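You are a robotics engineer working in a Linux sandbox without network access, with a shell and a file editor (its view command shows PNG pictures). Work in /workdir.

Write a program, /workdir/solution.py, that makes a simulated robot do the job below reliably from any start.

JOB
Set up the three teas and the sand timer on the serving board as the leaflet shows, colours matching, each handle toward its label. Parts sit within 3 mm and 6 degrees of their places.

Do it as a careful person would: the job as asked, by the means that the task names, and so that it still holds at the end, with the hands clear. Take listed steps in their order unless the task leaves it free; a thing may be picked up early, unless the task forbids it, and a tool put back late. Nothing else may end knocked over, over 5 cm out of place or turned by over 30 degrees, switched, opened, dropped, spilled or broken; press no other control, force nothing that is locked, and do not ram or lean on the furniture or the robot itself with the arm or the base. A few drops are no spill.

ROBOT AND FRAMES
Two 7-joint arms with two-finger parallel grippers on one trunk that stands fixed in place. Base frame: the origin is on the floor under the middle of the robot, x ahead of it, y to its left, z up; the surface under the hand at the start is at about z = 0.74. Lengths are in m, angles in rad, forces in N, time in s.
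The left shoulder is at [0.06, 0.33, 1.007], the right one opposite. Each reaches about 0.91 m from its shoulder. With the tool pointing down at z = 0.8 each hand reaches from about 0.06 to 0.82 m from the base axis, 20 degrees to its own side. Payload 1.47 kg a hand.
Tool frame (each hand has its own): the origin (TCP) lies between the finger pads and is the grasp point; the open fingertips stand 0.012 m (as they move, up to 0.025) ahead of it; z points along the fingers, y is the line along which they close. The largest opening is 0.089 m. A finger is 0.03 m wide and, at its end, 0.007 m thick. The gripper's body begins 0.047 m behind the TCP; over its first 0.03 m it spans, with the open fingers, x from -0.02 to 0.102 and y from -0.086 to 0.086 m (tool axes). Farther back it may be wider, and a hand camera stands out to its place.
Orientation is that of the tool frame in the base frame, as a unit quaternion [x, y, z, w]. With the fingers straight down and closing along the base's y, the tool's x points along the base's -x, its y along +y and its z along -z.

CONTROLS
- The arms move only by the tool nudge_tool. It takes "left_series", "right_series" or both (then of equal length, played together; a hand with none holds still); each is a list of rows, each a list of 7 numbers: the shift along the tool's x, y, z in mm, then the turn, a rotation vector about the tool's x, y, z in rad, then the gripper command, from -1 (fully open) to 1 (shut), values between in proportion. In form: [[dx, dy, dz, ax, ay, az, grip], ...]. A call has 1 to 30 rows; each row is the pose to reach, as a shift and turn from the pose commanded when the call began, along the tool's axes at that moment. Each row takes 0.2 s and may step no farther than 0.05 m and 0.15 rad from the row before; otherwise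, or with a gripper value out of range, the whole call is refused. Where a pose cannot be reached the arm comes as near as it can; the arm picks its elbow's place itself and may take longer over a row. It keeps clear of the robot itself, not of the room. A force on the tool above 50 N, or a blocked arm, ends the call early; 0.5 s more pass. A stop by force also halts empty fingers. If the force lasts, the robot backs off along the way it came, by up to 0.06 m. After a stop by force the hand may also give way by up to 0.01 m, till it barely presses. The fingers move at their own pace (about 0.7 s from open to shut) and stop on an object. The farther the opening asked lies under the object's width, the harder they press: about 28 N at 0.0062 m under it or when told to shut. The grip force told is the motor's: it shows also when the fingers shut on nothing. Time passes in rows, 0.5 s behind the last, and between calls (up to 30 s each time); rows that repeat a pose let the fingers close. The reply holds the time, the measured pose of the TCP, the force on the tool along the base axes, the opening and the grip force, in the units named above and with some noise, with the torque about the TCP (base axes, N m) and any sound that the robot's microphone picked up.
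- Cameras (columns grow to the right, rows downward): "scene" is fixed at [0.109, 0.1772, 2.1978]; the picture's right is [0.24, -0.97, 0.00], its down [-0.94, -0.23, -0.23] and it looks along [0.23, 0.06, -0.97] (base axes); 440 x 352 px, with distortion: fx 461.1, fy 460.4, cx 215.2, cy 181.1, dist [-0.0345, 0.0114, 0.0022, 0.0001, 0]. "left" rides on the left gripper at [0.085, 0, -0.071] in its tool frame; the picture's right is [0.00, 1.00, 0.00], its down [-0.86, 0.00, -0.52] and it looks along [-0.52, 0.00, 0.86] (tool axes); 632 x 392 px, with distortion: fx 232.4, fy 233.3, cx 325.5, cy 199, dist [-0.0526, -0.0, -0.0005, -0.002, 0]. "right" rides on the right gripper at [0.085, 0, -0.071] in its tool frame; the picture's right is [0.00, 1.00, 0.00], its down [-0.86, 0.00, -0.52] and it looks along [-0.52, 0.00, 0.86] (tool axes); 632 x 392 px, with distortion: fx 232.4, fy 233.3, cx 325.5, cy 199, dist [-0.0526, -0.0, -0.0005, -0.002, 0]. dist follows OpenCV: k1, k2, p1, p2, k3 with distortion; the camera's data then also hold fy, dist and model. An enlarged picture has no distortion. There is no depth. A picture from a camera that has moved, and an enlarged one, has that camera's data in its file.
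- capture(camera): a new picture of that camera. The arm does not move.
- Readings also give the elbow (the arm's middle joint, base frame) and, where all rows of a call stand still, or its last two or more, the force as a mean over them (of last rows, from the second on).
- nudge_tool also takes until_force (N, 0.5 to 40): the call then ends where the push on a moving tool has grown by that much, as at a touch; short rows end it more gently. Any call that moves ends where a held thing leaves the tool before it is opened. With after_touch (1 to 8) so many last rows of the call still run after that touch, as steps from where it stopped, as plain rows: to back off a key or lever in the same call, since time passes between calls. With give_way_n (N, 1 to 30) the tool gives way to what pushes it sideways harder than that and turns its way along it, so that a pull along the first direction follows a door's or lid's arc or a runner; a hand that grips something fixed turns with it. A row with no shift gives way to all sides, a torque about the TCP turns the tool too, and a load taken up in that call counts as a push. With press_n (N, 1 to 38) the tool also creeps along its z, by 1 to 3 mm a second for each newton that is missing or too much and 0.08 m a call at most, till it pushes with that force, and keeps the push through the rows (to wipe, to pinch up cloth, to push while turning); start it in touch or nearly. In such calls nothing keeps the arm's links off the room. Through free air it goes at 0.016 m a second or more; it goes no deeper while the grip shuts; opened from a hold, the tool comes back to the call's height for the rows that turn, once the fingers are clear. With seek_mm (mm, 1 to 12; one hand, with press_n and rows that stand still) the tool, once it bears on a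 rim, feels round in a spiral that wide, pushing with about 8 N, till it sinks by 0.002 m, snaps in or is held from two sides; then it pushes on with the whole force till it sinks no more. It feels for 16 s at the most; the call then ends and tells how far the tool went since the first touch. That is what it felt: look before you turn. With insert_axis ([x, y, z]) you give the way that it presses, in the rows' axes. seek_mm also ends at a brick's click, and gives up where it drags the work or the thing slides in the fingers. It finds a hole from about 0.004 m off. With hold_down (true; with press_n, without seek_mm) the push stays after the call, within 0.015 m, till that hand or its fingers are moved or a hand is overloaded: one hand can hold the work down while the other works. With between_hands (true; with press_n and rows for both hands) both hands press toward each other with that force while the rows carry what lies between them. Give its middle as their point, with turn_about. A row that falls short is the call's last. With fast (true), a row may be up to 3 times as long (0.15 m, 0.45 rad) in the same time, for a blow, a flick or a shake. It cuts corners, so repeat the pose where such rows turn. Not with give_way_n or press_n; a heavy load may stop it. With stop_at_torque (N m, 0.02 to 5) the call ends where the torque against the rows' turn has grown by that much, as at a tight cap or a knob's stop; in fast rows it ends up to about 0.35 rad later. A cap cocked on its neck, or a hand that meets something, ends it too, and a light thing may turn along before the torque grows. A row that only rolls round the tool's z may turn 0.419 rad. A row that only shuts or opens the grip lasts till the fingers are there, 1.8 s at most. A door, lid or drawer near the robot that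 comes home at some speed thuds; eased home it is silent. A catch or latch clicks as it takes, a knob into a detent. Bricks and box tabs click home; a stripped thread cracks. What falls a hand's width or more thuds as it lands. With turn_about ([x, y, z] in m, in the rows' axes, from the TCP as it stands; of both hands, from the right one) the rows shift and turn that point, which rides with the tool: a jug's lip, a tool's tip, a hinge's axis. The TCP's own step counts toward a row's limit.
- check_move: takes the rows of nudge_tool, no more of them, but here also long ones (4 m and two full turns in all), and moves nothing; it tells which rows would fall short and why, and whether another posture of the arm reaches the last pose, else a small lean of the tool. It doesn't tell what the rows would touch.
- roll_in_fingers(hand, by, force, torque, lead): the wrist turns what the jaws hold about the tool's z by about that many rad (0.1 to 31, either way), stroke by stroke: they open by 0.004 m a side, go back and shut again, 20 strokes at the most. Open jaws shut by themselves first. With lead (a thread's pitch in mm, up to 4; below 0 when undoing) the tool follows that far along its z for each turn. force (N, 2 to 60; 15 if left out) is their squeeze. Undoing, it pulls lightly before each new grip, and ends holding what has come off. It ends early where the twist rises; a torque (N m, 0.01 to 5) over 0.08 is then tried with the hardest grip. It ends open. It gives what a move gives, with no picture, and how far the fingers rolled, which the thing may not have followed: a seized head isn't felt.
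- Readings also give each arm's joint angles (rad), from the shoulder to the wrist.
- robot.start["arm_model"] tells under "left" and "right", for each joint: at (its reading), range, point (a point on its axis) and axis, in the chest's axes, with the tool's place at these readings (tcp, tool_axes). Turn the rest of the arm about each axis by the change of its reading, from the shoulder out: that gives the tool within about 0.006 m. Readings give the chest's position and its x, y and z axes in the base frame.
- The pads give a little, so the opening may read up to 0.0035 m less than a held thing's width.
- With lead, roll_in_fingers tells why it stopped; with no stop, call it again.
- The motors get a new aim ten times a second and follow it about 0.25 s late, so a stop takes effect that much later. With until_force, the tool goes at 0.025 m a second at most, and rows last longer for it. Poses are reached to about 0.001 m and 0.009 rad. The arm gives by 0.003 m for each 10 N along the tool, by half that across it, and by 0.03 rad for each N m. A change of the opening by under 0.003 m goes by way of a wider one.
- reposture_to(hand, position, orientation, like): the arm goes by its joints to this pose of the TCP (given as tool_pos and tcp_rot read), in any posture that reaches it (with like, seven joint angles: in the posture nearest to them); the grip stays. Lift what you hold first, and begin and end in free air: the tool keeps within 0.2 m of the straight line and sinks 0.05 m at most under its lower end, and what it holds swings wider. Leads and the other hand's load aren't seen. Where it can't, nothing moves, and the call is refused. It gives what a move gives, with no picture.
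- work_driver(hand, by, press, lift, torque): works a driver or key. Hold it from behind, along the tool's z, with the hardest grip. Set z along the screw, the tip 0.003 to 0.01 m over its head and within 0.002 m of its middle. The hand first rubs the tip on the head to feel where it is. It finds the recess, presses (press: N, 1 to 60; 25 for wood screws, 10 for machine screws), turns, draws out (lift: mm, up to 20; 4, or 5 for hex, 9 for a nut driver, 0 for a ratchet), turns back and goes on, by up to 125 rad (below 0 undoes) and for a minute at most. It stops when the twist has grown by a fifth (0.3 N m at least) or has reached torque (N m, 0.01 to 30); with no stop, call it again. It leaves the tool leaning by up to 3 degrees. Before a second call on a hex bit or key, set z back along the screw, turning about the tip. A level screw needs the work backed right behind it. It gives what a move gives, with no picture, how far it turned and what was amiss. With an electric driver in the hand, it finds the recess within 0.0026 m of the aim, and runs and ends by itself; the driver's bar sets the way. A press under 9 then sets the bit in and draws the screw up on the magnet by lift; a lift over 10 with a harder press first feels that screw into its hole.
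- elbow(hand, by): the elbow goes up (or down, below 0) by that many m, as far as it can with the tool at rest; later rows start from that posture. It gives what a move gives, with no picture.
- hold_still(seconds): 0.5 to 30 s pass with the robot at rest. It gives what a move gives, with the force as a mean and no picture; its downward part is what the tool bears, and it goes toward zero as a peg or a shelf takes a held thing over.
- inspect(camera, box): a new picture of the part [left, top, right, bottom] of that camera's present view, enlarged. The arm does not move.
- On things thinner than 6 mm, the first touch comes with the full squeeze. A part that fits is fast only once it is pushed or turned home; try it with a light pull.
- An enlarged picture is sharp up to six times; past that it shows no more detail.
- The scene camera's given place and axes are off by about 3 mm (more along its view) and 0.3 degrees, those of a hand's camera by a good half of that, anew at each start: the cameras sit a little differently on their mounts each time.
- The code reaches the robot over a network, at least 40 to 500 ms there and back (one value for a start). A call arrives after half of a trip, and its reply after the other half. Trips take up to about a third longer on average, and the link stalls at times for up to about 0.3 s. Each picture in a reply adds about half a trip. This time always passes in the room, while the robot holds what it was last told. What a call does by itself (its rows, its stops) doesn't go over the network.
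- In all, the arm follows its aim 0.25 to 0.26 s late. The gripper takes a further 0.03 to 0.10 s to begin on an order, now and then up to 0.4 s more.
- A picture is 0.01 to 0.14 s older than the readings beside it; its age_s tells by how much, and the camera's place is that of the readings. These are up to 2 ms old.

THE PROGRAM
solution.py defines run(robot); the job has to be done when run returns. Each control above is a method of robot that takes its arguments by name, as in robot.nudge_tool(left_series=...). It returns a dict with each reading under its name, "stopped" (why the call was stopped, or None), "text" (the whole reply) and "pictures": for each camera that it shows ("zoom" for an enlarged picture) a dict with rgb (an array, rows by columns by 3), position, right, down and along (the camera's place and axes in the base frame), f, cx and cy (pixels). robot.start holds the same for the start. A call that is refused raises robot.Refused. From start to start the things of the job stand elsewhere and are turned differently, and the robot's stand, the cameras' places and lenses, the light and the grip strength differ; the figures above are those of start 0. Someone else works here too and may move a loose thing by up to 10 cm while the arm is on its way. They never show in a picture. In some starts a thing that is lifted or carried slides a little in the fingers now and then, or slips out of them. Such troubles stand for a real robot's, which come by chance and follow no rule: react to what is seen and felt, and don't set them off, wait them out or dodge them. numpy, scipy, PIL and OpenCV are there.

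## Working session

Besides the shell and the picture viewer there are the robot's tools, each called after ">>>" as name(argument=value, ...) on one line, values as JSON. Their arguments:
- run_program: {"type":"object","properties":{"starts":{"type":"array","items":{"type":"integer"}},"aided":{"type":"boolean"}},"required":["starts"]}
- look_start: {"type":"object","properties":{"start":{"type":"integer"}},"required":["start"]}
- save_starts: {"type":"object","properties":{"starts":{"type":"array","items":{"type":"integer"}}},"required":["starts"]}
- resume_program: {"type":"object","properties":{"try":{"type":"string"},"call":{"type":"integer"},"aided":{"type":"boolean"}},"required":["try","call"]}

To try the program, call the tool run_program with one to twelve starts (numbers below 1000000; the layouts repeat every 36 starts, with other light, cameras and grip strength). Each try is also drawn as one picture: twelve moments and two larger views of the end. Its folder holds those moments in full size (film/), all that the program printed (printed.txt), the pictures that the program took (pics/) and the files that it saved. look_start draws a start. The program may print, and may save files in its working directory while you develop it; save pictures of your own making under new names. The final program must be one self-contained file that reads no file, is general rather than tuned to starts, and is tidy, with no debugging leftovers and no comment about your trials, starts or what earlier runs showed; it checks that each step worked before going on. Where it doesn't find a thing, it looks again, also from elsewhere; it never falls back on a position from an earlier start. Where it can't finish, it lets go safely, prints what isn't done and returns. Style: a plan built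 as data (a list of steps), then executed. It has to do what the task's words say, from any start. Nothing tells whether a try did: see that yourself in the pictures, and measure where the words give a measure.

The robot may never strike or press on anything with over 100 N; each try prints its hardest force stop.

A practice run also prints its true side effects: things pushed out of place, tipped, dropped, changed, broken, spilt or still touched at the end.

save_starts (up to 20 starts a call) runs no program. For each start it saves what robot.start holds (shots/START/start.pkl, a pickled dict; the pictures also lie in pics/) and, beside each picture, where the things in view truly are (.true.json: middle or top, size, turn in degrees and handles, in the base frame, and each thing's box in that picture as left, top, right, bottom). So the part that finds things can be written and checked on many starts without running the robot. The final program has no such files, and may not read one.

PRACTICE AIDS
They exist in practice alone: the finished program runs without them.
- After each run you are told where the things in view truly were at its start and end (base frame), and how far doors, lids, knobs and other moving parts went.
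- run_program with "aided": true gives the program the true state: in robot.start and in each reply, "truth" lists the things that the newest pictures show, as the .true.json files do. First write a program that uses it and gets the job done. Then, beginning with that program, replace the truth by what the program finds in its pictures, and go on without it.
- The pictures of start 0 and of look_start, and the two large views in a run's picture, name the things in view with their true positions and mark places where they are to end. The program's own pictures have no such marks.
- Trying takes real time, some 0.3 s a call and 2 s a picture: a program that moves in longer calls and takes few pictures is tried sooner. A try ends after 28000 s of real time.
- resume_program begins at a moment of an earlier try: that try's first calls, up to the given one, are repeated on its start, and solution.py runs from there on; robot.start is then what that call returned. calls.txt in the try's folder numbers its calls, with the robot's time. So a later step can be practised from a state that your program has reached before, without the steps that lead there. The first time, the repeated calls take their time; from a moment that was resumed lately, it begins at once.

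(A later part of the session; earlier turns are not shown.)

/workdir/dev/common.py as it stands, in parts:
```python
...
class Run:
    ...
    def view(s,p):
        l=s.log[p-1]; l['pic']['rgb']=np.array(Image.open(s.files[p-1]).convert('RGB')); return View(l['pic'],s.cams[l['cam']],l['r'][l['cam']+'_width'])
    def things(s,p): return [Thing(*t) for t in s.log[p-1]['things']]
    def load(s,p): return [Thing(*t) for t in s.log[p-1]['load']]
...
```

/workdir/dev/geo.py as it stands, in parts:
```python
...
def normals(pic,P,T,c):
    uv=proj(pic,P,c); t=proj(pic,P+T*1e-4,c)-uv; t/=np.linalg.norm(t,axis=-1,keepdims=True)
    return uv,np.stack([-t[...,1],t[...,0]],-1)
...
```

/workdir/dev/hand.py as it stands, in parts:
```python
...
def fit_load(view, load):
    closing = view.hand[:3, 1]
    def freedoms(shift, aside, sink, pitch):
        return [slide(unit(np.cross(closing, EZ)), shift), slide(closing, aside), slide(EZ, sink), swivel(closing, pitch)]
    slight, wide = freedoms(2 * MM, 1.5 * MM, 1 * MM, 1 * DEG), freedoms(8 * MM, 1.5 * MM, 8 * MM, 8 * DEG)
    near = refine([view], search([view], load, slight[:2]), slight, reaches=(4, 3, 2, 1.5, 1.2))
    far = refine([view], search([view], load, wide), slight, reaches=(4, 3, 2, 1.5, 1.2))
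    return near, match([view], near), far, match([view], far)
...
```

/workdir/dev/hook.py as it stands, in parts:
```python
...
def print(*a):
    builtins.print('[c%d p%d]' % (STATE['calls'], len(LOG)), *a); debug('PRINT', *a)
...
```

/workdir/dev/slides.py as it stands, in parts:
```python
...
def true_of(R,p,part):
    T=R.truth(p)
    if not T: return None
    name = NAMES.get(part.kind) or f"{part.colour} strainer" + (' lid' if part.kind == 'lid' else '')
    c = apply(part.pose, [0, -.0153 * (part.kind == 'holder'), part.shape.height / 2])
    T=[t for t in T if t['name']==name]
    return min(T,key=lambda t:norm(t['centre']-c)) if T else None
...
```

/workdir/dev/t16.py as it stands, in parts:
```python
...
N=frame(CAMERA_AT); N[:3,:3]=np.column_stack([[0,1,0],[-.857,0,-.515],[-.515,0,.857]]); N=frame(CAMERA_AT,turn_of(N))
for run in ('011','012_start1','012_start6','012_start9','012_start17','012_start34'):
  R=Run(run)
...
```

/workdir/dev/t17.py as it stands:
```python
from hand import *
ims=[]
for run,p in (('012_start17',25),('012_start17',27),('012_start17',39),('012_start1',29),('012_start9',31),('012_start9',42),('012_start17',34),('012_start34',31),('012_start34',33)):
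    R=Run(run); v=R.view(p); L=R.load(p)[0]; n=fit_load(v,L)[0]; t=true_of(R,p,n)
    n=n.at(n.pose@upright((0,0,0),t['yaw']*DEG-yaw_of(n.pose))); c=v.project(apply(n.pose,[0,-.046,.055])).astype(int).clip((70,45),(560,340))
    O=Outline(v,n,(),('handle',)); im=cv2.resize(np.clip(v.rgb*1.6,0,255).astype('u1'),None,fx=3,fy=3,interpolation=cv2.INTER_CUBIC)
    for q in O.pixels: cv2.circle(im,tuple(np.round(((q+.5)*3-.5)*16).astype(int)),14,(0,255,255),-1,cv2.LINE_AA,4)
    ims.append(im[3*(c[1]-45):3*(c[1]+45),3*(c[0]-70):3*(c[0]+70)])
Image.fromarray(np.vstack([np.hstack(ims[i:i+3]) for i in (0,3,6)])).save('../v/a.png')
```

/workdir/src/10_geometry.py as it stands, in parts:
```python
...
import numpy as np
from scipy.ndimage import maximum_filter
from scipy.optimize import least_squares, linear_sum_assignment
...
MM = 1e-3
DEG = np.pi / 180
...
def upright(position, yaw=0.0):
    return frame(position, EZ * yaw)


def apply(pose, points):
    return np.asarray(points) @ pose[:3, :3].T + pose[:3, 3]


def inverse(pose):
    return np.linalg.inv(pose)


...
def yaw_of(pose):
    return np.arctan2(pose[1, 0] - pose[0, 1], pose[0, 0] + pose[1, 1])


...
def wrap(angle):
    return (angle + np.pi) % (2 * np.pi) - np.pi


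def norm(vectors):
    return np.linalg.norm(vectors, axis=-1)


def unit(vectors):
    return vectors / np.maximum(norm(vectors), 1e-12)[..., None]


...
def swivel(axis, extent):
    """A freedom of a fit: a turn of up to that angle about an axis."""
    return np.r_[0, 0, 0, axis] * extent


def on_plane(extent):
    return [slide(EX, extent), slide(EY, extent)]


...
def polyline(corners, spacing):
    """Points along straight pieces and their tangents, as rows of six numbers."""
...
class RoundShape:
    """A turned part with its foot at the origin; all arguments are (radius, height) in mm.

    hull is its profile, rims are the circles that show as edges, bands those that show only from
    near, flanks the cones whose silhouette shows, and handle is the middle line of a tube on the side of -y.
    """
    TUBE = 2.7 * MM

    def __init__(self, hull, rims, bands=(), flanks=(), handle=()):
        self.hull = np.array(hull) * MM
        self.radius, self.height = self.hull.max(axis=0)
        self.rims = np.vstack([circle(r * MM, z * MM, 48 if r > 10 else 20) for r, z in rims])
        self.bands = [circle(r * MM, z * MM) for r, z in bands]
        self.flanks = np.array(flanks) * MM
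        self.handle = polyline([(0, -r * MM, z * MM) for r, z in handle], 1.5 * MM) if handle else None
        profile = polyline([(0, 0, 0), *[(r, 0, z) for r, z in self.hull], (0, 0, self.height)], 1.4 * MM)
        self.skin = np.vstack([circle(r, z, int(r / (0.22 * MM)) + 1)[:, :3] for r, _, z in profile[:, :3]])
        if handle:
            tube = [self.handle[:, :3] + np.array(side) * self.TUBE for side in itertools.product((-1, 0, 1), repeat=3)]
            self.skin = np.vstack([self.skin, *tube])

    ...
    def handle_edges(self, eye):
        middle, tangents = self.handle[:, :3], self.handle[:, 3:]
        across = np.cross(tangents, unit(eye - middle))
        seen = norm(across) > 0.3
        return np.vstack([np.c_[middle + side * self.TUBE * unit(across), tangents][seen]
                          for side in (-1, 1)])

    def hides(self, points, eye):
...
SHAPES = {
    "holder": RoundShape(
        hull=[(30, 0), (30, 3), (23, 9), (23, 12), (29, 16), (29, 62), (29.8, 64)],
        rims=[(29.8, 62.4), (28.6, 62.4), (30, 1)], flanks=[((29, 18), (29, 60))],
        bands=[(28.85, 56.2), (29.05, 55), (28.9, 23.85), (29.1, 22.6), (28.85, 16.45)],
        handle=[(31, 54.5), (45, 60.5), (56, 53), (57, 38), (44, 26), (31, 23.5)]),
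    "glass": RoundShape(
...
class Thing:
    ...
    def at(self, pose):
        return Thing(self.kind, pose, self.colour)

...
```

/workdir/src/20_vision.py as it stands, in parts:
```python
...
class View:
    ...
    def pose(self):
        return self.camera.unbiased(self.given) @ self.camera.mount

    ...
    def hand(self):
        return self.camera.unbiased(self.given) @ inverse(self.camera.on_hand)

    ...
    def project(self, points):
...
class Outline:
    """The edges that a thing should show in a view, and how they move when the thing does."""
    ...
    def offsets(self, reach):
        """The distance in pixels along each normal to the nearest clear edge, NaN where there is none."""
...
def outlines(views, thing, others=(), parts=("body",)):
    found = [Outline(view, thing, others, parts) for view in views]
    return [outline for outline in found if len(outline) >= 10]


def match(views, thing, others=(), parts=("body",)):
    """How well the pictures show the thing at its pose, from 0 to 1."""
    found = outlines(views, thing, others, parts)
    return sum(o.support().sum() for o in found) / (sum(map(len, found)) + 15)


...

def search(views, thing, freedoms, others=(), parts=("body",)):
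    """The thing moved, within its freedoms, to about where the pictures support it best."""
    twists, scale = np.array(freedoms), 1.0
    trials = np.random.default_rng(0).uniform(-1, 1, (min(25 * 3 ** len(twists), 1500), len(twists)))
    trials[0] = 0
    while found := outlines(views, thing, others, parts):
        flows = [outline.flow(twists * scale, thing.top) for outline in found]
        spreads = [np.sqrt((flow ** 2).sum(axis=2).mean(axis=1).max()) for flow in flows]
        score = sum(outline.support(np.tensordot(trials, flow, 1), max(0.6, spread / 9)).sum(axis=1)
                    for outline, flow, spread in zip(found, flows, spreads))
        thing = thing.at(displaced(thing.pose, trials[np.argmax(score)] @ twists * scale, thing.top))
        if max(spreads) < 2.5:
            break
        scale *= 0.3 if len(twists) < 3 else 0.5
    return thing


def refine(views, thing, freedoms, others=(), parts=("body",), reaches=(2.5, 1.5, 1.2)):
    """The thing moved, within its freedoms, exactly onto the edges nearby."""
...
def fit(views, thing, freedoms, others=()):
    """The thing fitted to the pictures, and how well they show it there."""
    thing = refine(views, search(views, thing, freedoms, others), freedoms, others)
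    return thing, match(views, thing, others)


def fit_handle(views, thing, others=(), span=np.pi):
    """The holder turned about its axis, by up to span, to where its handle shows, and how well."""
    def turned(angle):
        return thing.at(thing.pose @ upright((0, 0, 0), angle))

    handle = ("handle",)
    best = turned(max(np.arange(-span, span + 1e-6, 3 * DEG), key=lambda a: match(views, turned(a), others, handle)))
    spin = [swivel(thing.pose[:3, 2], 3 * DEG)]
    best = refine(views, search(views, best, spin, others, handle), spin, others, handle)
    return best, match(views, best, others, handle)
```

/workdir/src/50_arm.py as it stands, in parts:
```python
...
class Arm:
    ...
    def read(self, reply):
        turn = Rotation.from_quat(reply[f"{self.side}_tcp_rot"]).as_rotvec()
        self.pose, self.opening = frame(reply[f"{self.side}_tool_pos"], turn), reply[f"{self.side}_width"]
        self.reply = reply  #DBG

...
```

View /workdir/v/a.png

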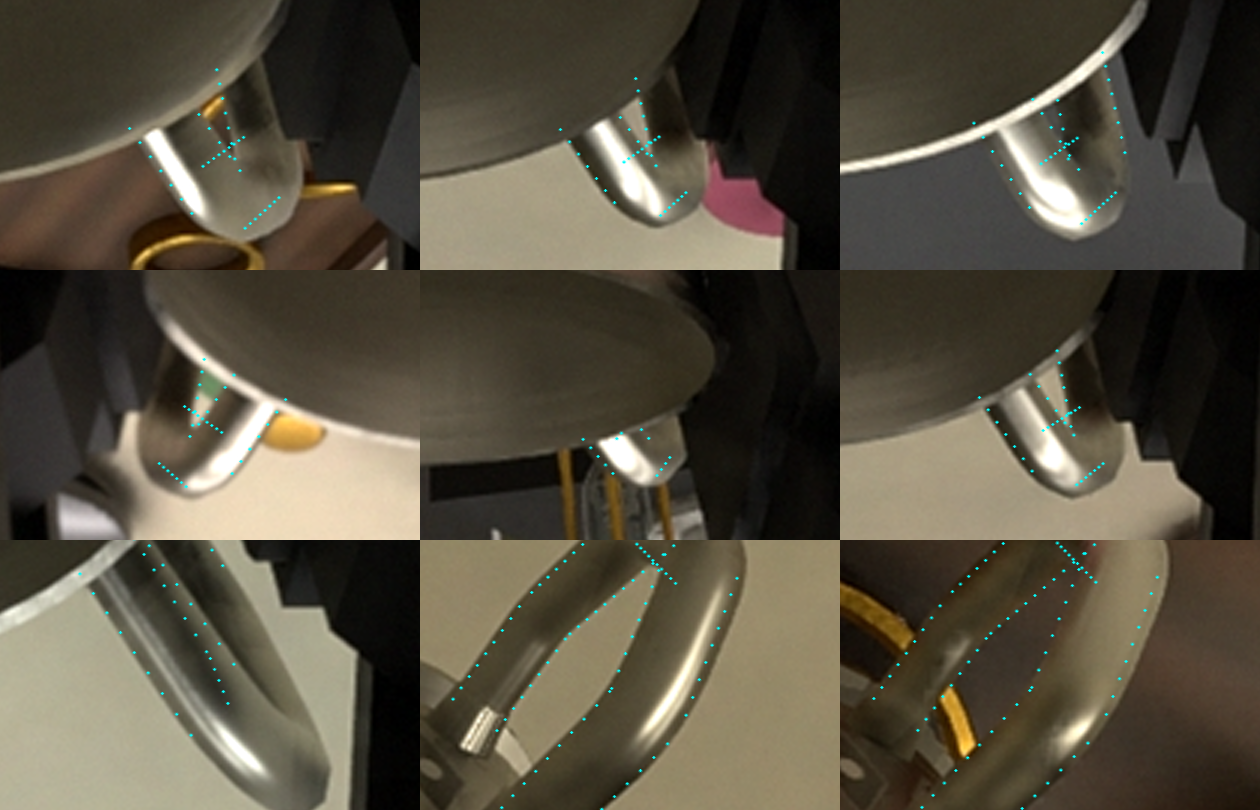

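```bash
cd /workdir && python - <<'E'
p='src/10_geometry.py'; s=open(p).read()
s=s.replace('''        self.handle = polyline([(0, -r * MM, z * MM) for r, z in handle], 1.5 * MM) if handle else None
''','')
s=s.replace('''        if handle:
            tube =''','''        if len(handle):
            curve = CubicSpline(np.linspace(0, 1, len(handle)), [(0, -r * MM, z * MM) for r, z in handle])
            self.handle = polyline(curve(np.linspace(0, 1, 61)), 1)
            tube =''')
s=s.replace('''        across = np.cross(tangents, unit(eye - middle))
        seen = norm(across) > 0.3
        return np.vstack([np.c_[middle + side * self.TUBE * unit(across), tangents][seen]
                          for side in (-1, 1)])
''','''        across = unit(np.cross(tangents, eye - middle))
        rows = np.vstack([np.c_[middle + side * self.TUBE * across, tangents] for side in (-1, 1)])
        apart = norm(np.cross(unit(rows[:, :3] - eye)[:, None], middle - eye)).min(axis=1)
        return rows[apart > 0.93 * self.TUBE]
''')
s=s.replace('from scipy.ndimage','from scipy.interpolate import CubicSpline\nfrom scipy.ndimage')
open(p,'w').write(s)
E
cd dev && cat > hfit.py <<'E'
from hand import *
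S=SHAPES['holder']; V=[]
for run in ('011','012_start1','012_start6','012_start9','012_start17','012_start34','012_start4'):
    R=Run(run)
    for p in range(17,46):
        if p>=len(R.log) or any(R.log[p-1]['pic'].get('dist',[0])): continue
        v=R.view(p); L=R.load(p); T=R.things(p)
        if L:
            if L[0].kind!='holder': continue
            t=fit_load(v,L[0])[0]; o=T
        else:
            t=min([t for t in T if t.kind=='holder'],key=lambda t:norm((t.top-v.hand[:3,3])))
            if norm(t.top-v.hand[:3,3])>.08: continue
            o=[u for u in T if u is not t]; t=fit([v],t,on_plane(.004),o)[0]
        tr=true_of(R,p,t)
        if tr and tr['tilt']==0: V.append((run,p,v,t.at(t.pose@upright((0,0,0),tr['yaw']*DEG-yaw_of(t.pose))),o))
print(len(V))
H0=np.array([(30,54.5),(38,59.3),(47,60.5),(56,54),(58,43),(53,32),(42,25.5),(30,23.5)],float); n=len(H0)
x=np.zeros(2*n+1+len(V)); U=np.linspace(0,1,61)
def geo(x):
    Hc=H0+x[:2*n].reshape(n,2); return polyline(CubicSpline(np.linspace(0,1,n),[(0,-r*MM,z*MM) for r,z in Hc])(U),1),(2.7+x[2*n])*MM
def edges(x,j,G):
    v,t=V[j][2:4]; P=t.pose@upright((0,0,0),x[2*n+1+j]*DEG); eye=apply(inverse(P),v.eye); h,tube=G
    ac=unit(np.cross(h[:,3:],eye-h[:,:3])); return apply(P,np.vstack([h[:,:3]+s*tube*ac for s in(-1,1)])),P
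for reach in (6,5,4,3,2.5,2):
    G=geo(x); S.handle,S.TUBE=G; obs=[]
    for j,(run,p,v,t,o) in enumerate(V):
        E,P=edges(x,j,G); O=Outline(v,t.at(P),o,('handle',))
        if len(O)<4: continue
        d=O.offsets(reach); g=np.isfinite(d); idx=norm(O.points[g][:,None]-E).argmin(1)
        obs.append((j,idx,O.pixels[g]+O.normals[g]*d[g,None],O.normals[g]))
    def res(x):
        G=geo(x); return np.concatenate([((V[j][2].project(edges(x,j,G)[0][idx])-px)*nn).sum(1) for j,idx,px,nn in obs]+[x[:2*n+1]*1.5,x[2*n+1:]*2])
    r=least_squares(res,x,loss='cauchy',f_scale=.6,max_nfev=5); x=r.x; print(np.median(np.abs(r.fun)),end=' ')
print((H0+x[:2*n].reshape(n,2)).round(1).tolist(),2.7+x[2*n],x[2*n+1:].round(1))
pickle.dump([(a,b,t.pose) for a,b,v,t,o in V],open('../v/hviews.pkl','wb'))
E
export OMP_NUM_THREADS=1; time python hfit.py
```

```text
97
0.48206455077759586 0.36132612213615 0.31974663674624704 0.3015016291783653 0.2984013804698948 0.29340168708248976 [[29.8, 53.2], [41.4, 59.3], [47.5, 59.6], [55.7, 53.8], [56.4, 43.3], [54.3, 34.9], [42.7, 25.7], [29.7, 25.5]] 2.907604186434798 [ 0.3  0.1 -0.2  0.4  0.3  0.5  0.1 -0.2  0.3  0.3 -0.5  0.1 -0.2 -0.  -0.2 -0.2  0.1 -0.5  0.2  0.4 -0.2 -0.1 -0.2  0.2  0.2  0.4  0.  -0.3 -0.1 -0.4 -0.  -0.3  0.1
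 -0.2 -0.3  0.3  0.3 -0.7 -0.8 -0.5 -0.8 -0.7  0.2 -0.4  0.  -0.1 -0.2 -0.4 -0.5 -0.1  0.3  0.4  0.   0.4  0.5 -0.4 -0.1  0.4  0.1  0.1  0.2  0.1  0.1 -0.1 -2.4  0.1
  0.2 -0.2 -0.2  0.4  0.3  0.3 -0.2  0.3  0.1  0.2  0.4 -0.6  0.4  0.1  0.  -0.1  0.7 -0.2 -0.3 -0.2  0.3 -0.1 -0.7 -1.  -0.8 -0.2 -0.4  0.1  0.   0.4 -0.5]
real	2m51.683s
user	2m47.658s
sys	0m2.970s
```

```bash
cd /workdir && python - <<'E'
p='src/10_geometry.py'; s=open(p).read()
s=s.replace("handle=[(31, 54.5), (45, 60.5), (56, 53), (57, 38), (44, 26), (31, 23.5)]),","handle=[(29.8, 53.2), (41.4, 59.3), (47.5, 59.6), (55.7, 53.8), (56.4, 43.3), (54.3, 34.9), (42.7, 25.7),\n                (29.7, 25.5)]),")
s=s.replace("TUBE = 2.7 * MM","TUBE = 2.9 * MM").replace("if len(handle):","if handle:")
open(p,'w').write(s)
E
cd dev && cat > t18.py <<'E'
from hand import *
Rs={}; out=[]
for run,p,pose in pickle.load(open('../v/hviews.pkl','rb')):
    R=Rs.get(run) or Rs.setdefault(run,Run(run)); v=R.view(p); t=Thing('holder',pose)
    h,s=fit_handle([v],t.at(pose@upright((0,0,0),4*DEG)),span=15*DEG); out.append((wrap(yaw_of(h.pose)-yaw_of(pose))/DEG,s,len(Outline(v,h,(),('handle',))),bool(R.load(p))))
    if abs(out[-1][0])>1.3 or s<.3: print(run,p,np.round(out[-1],2))
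o=np.array(out); print(len(o),np.median(np.abs(o[:,0])),np.percentile(o[:,1],[5,50,95]))
E
export OMP_NUM_THREADS=1; python t18.py; python t17.py
```

```text
011 25 [ 6.3   0.21 32.    1.  ]
011 29 [ 0.63  0.3  45.    1.  ]
011 31 [ 6.88  0.3  14.    1.  ]
011 37 [-6.94  0.24 20.    1.  ]
012_start1 36 [-4.73  0.3  18.    1.  ]
012_start1 37 [-4.8   0.19 72.    0.  ]
012_start6 30 [ 3.54  0.24 74.    0.  ]
012_start6 33 [ 5.96  0.07 62.    1.  ]
012_start6 34 [ 4.63  0.25 90.    0.  ]
012_start9 28 [ 4.03  0.23 77.    0.  ]
012_start9 29 [ 1.58  0.33 21.    1.  ]
012_start9 31 [ 1.97  0.31 21.    1.  ]
012_start17 25 [ 3.31  0.2  45.    1.  ]
012_start17 28 [ 6.96  0.27 16.    1.  ]
012_start17 29 [ 2.71  0.32 45.    1.  ]
012_start17 34 [ 3.28  0.36 14.    1.  ]
012_start34 21 [-8.08  0.27 39.    1.  ]
012_start34 34 [ -7.39   0.33 104.     0.  ]
012_start4 26 [-4.86  0.27 81.    1.  ]
012_start4 32 [-4.12  0.3  30.    1.  ]
012_start4 33 [-3.97  0.31 27.    1.  ]
012_start4 38 [-3.96  0.31 71.    0.  ]
012_start4 42 [-5.3   0.18 73.    0.  ]
97 0.3458240092780903 [0.2267 0.5024 0.7076]
```

View /workdir/v/a.png

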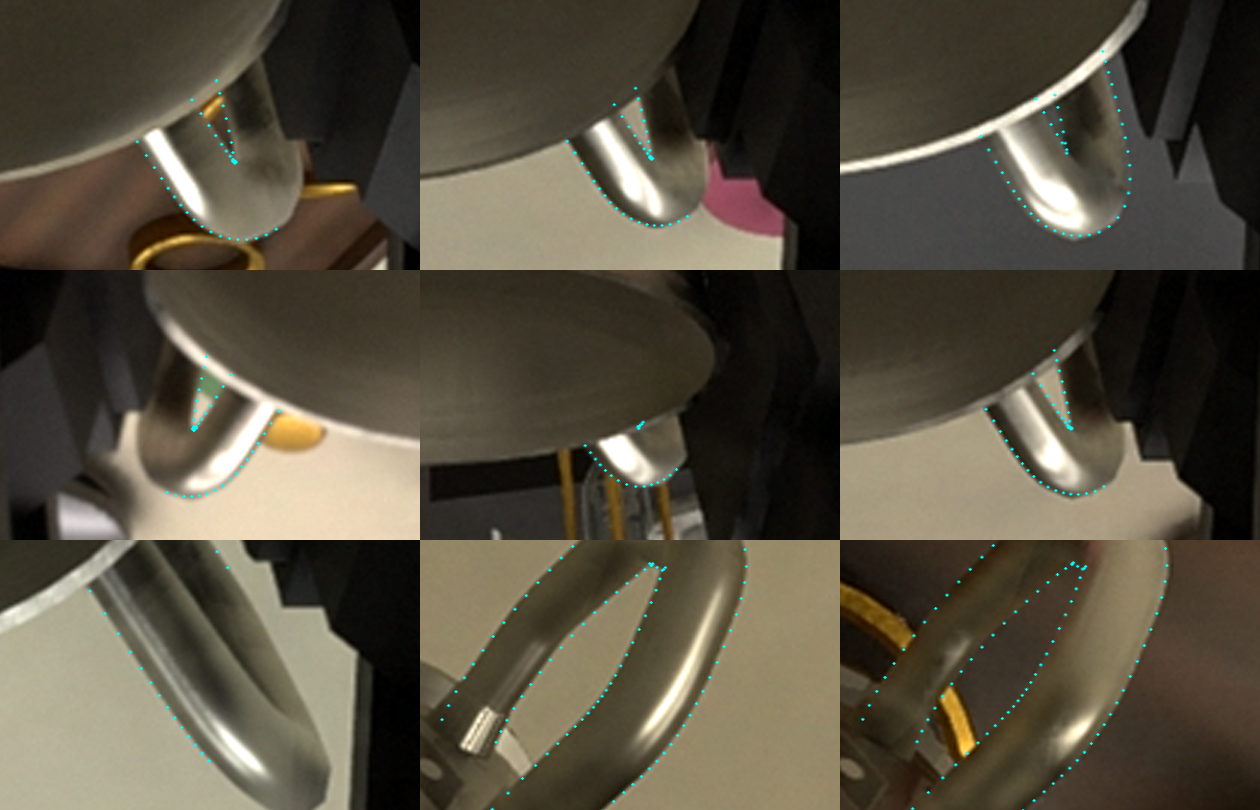

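```bash
cd /workdir && python - <<'E'
p='src/20_vision.py'; s=open(p).read()
a=s.index('    handle = ("handle",)')
s=s[:a]+'''    handle = ("handle",)
    angles = np.linspace(-span, span, 2 * min(round(span / (0.5 * DEG)), 90) + 1)
    best = turned(max(angles, key=lambda angle: match(views, turned(angle), others, handle)))
    best = refine(views, best, [swivel(thing.pose[:3, 2], 3 * DEG)], others, handle)
    return best, match(views, best, others, handle)
'''
s=s.replace('''def search(views, thing, freedoms, others=(), parts=("body",)):''','''def search(views, thing, freedoms, others=()):''').replace("while found := outlines(views, thing, others, parts):","while found := outlines(views, thing, others):")
open(p,'w').write(s)
E
cd dev; export OMP_NUM_THREADS=1; time python t18.py
```

```text
011 29 [ 0.5   0.29 45.    1.  ]
011 31 [ 2.5   0.34 45.    1.  ]
012_start9 29 [ 1.59  0.33 21.    1.  ]
012_start9 31 [ 2.03  0.3  21.    1.  ]
97 0.2613904327659987 [0.3315 0.5358 0.7076]
real	0m22.901s
user	0m22.094s
sys	0m0.780s
```

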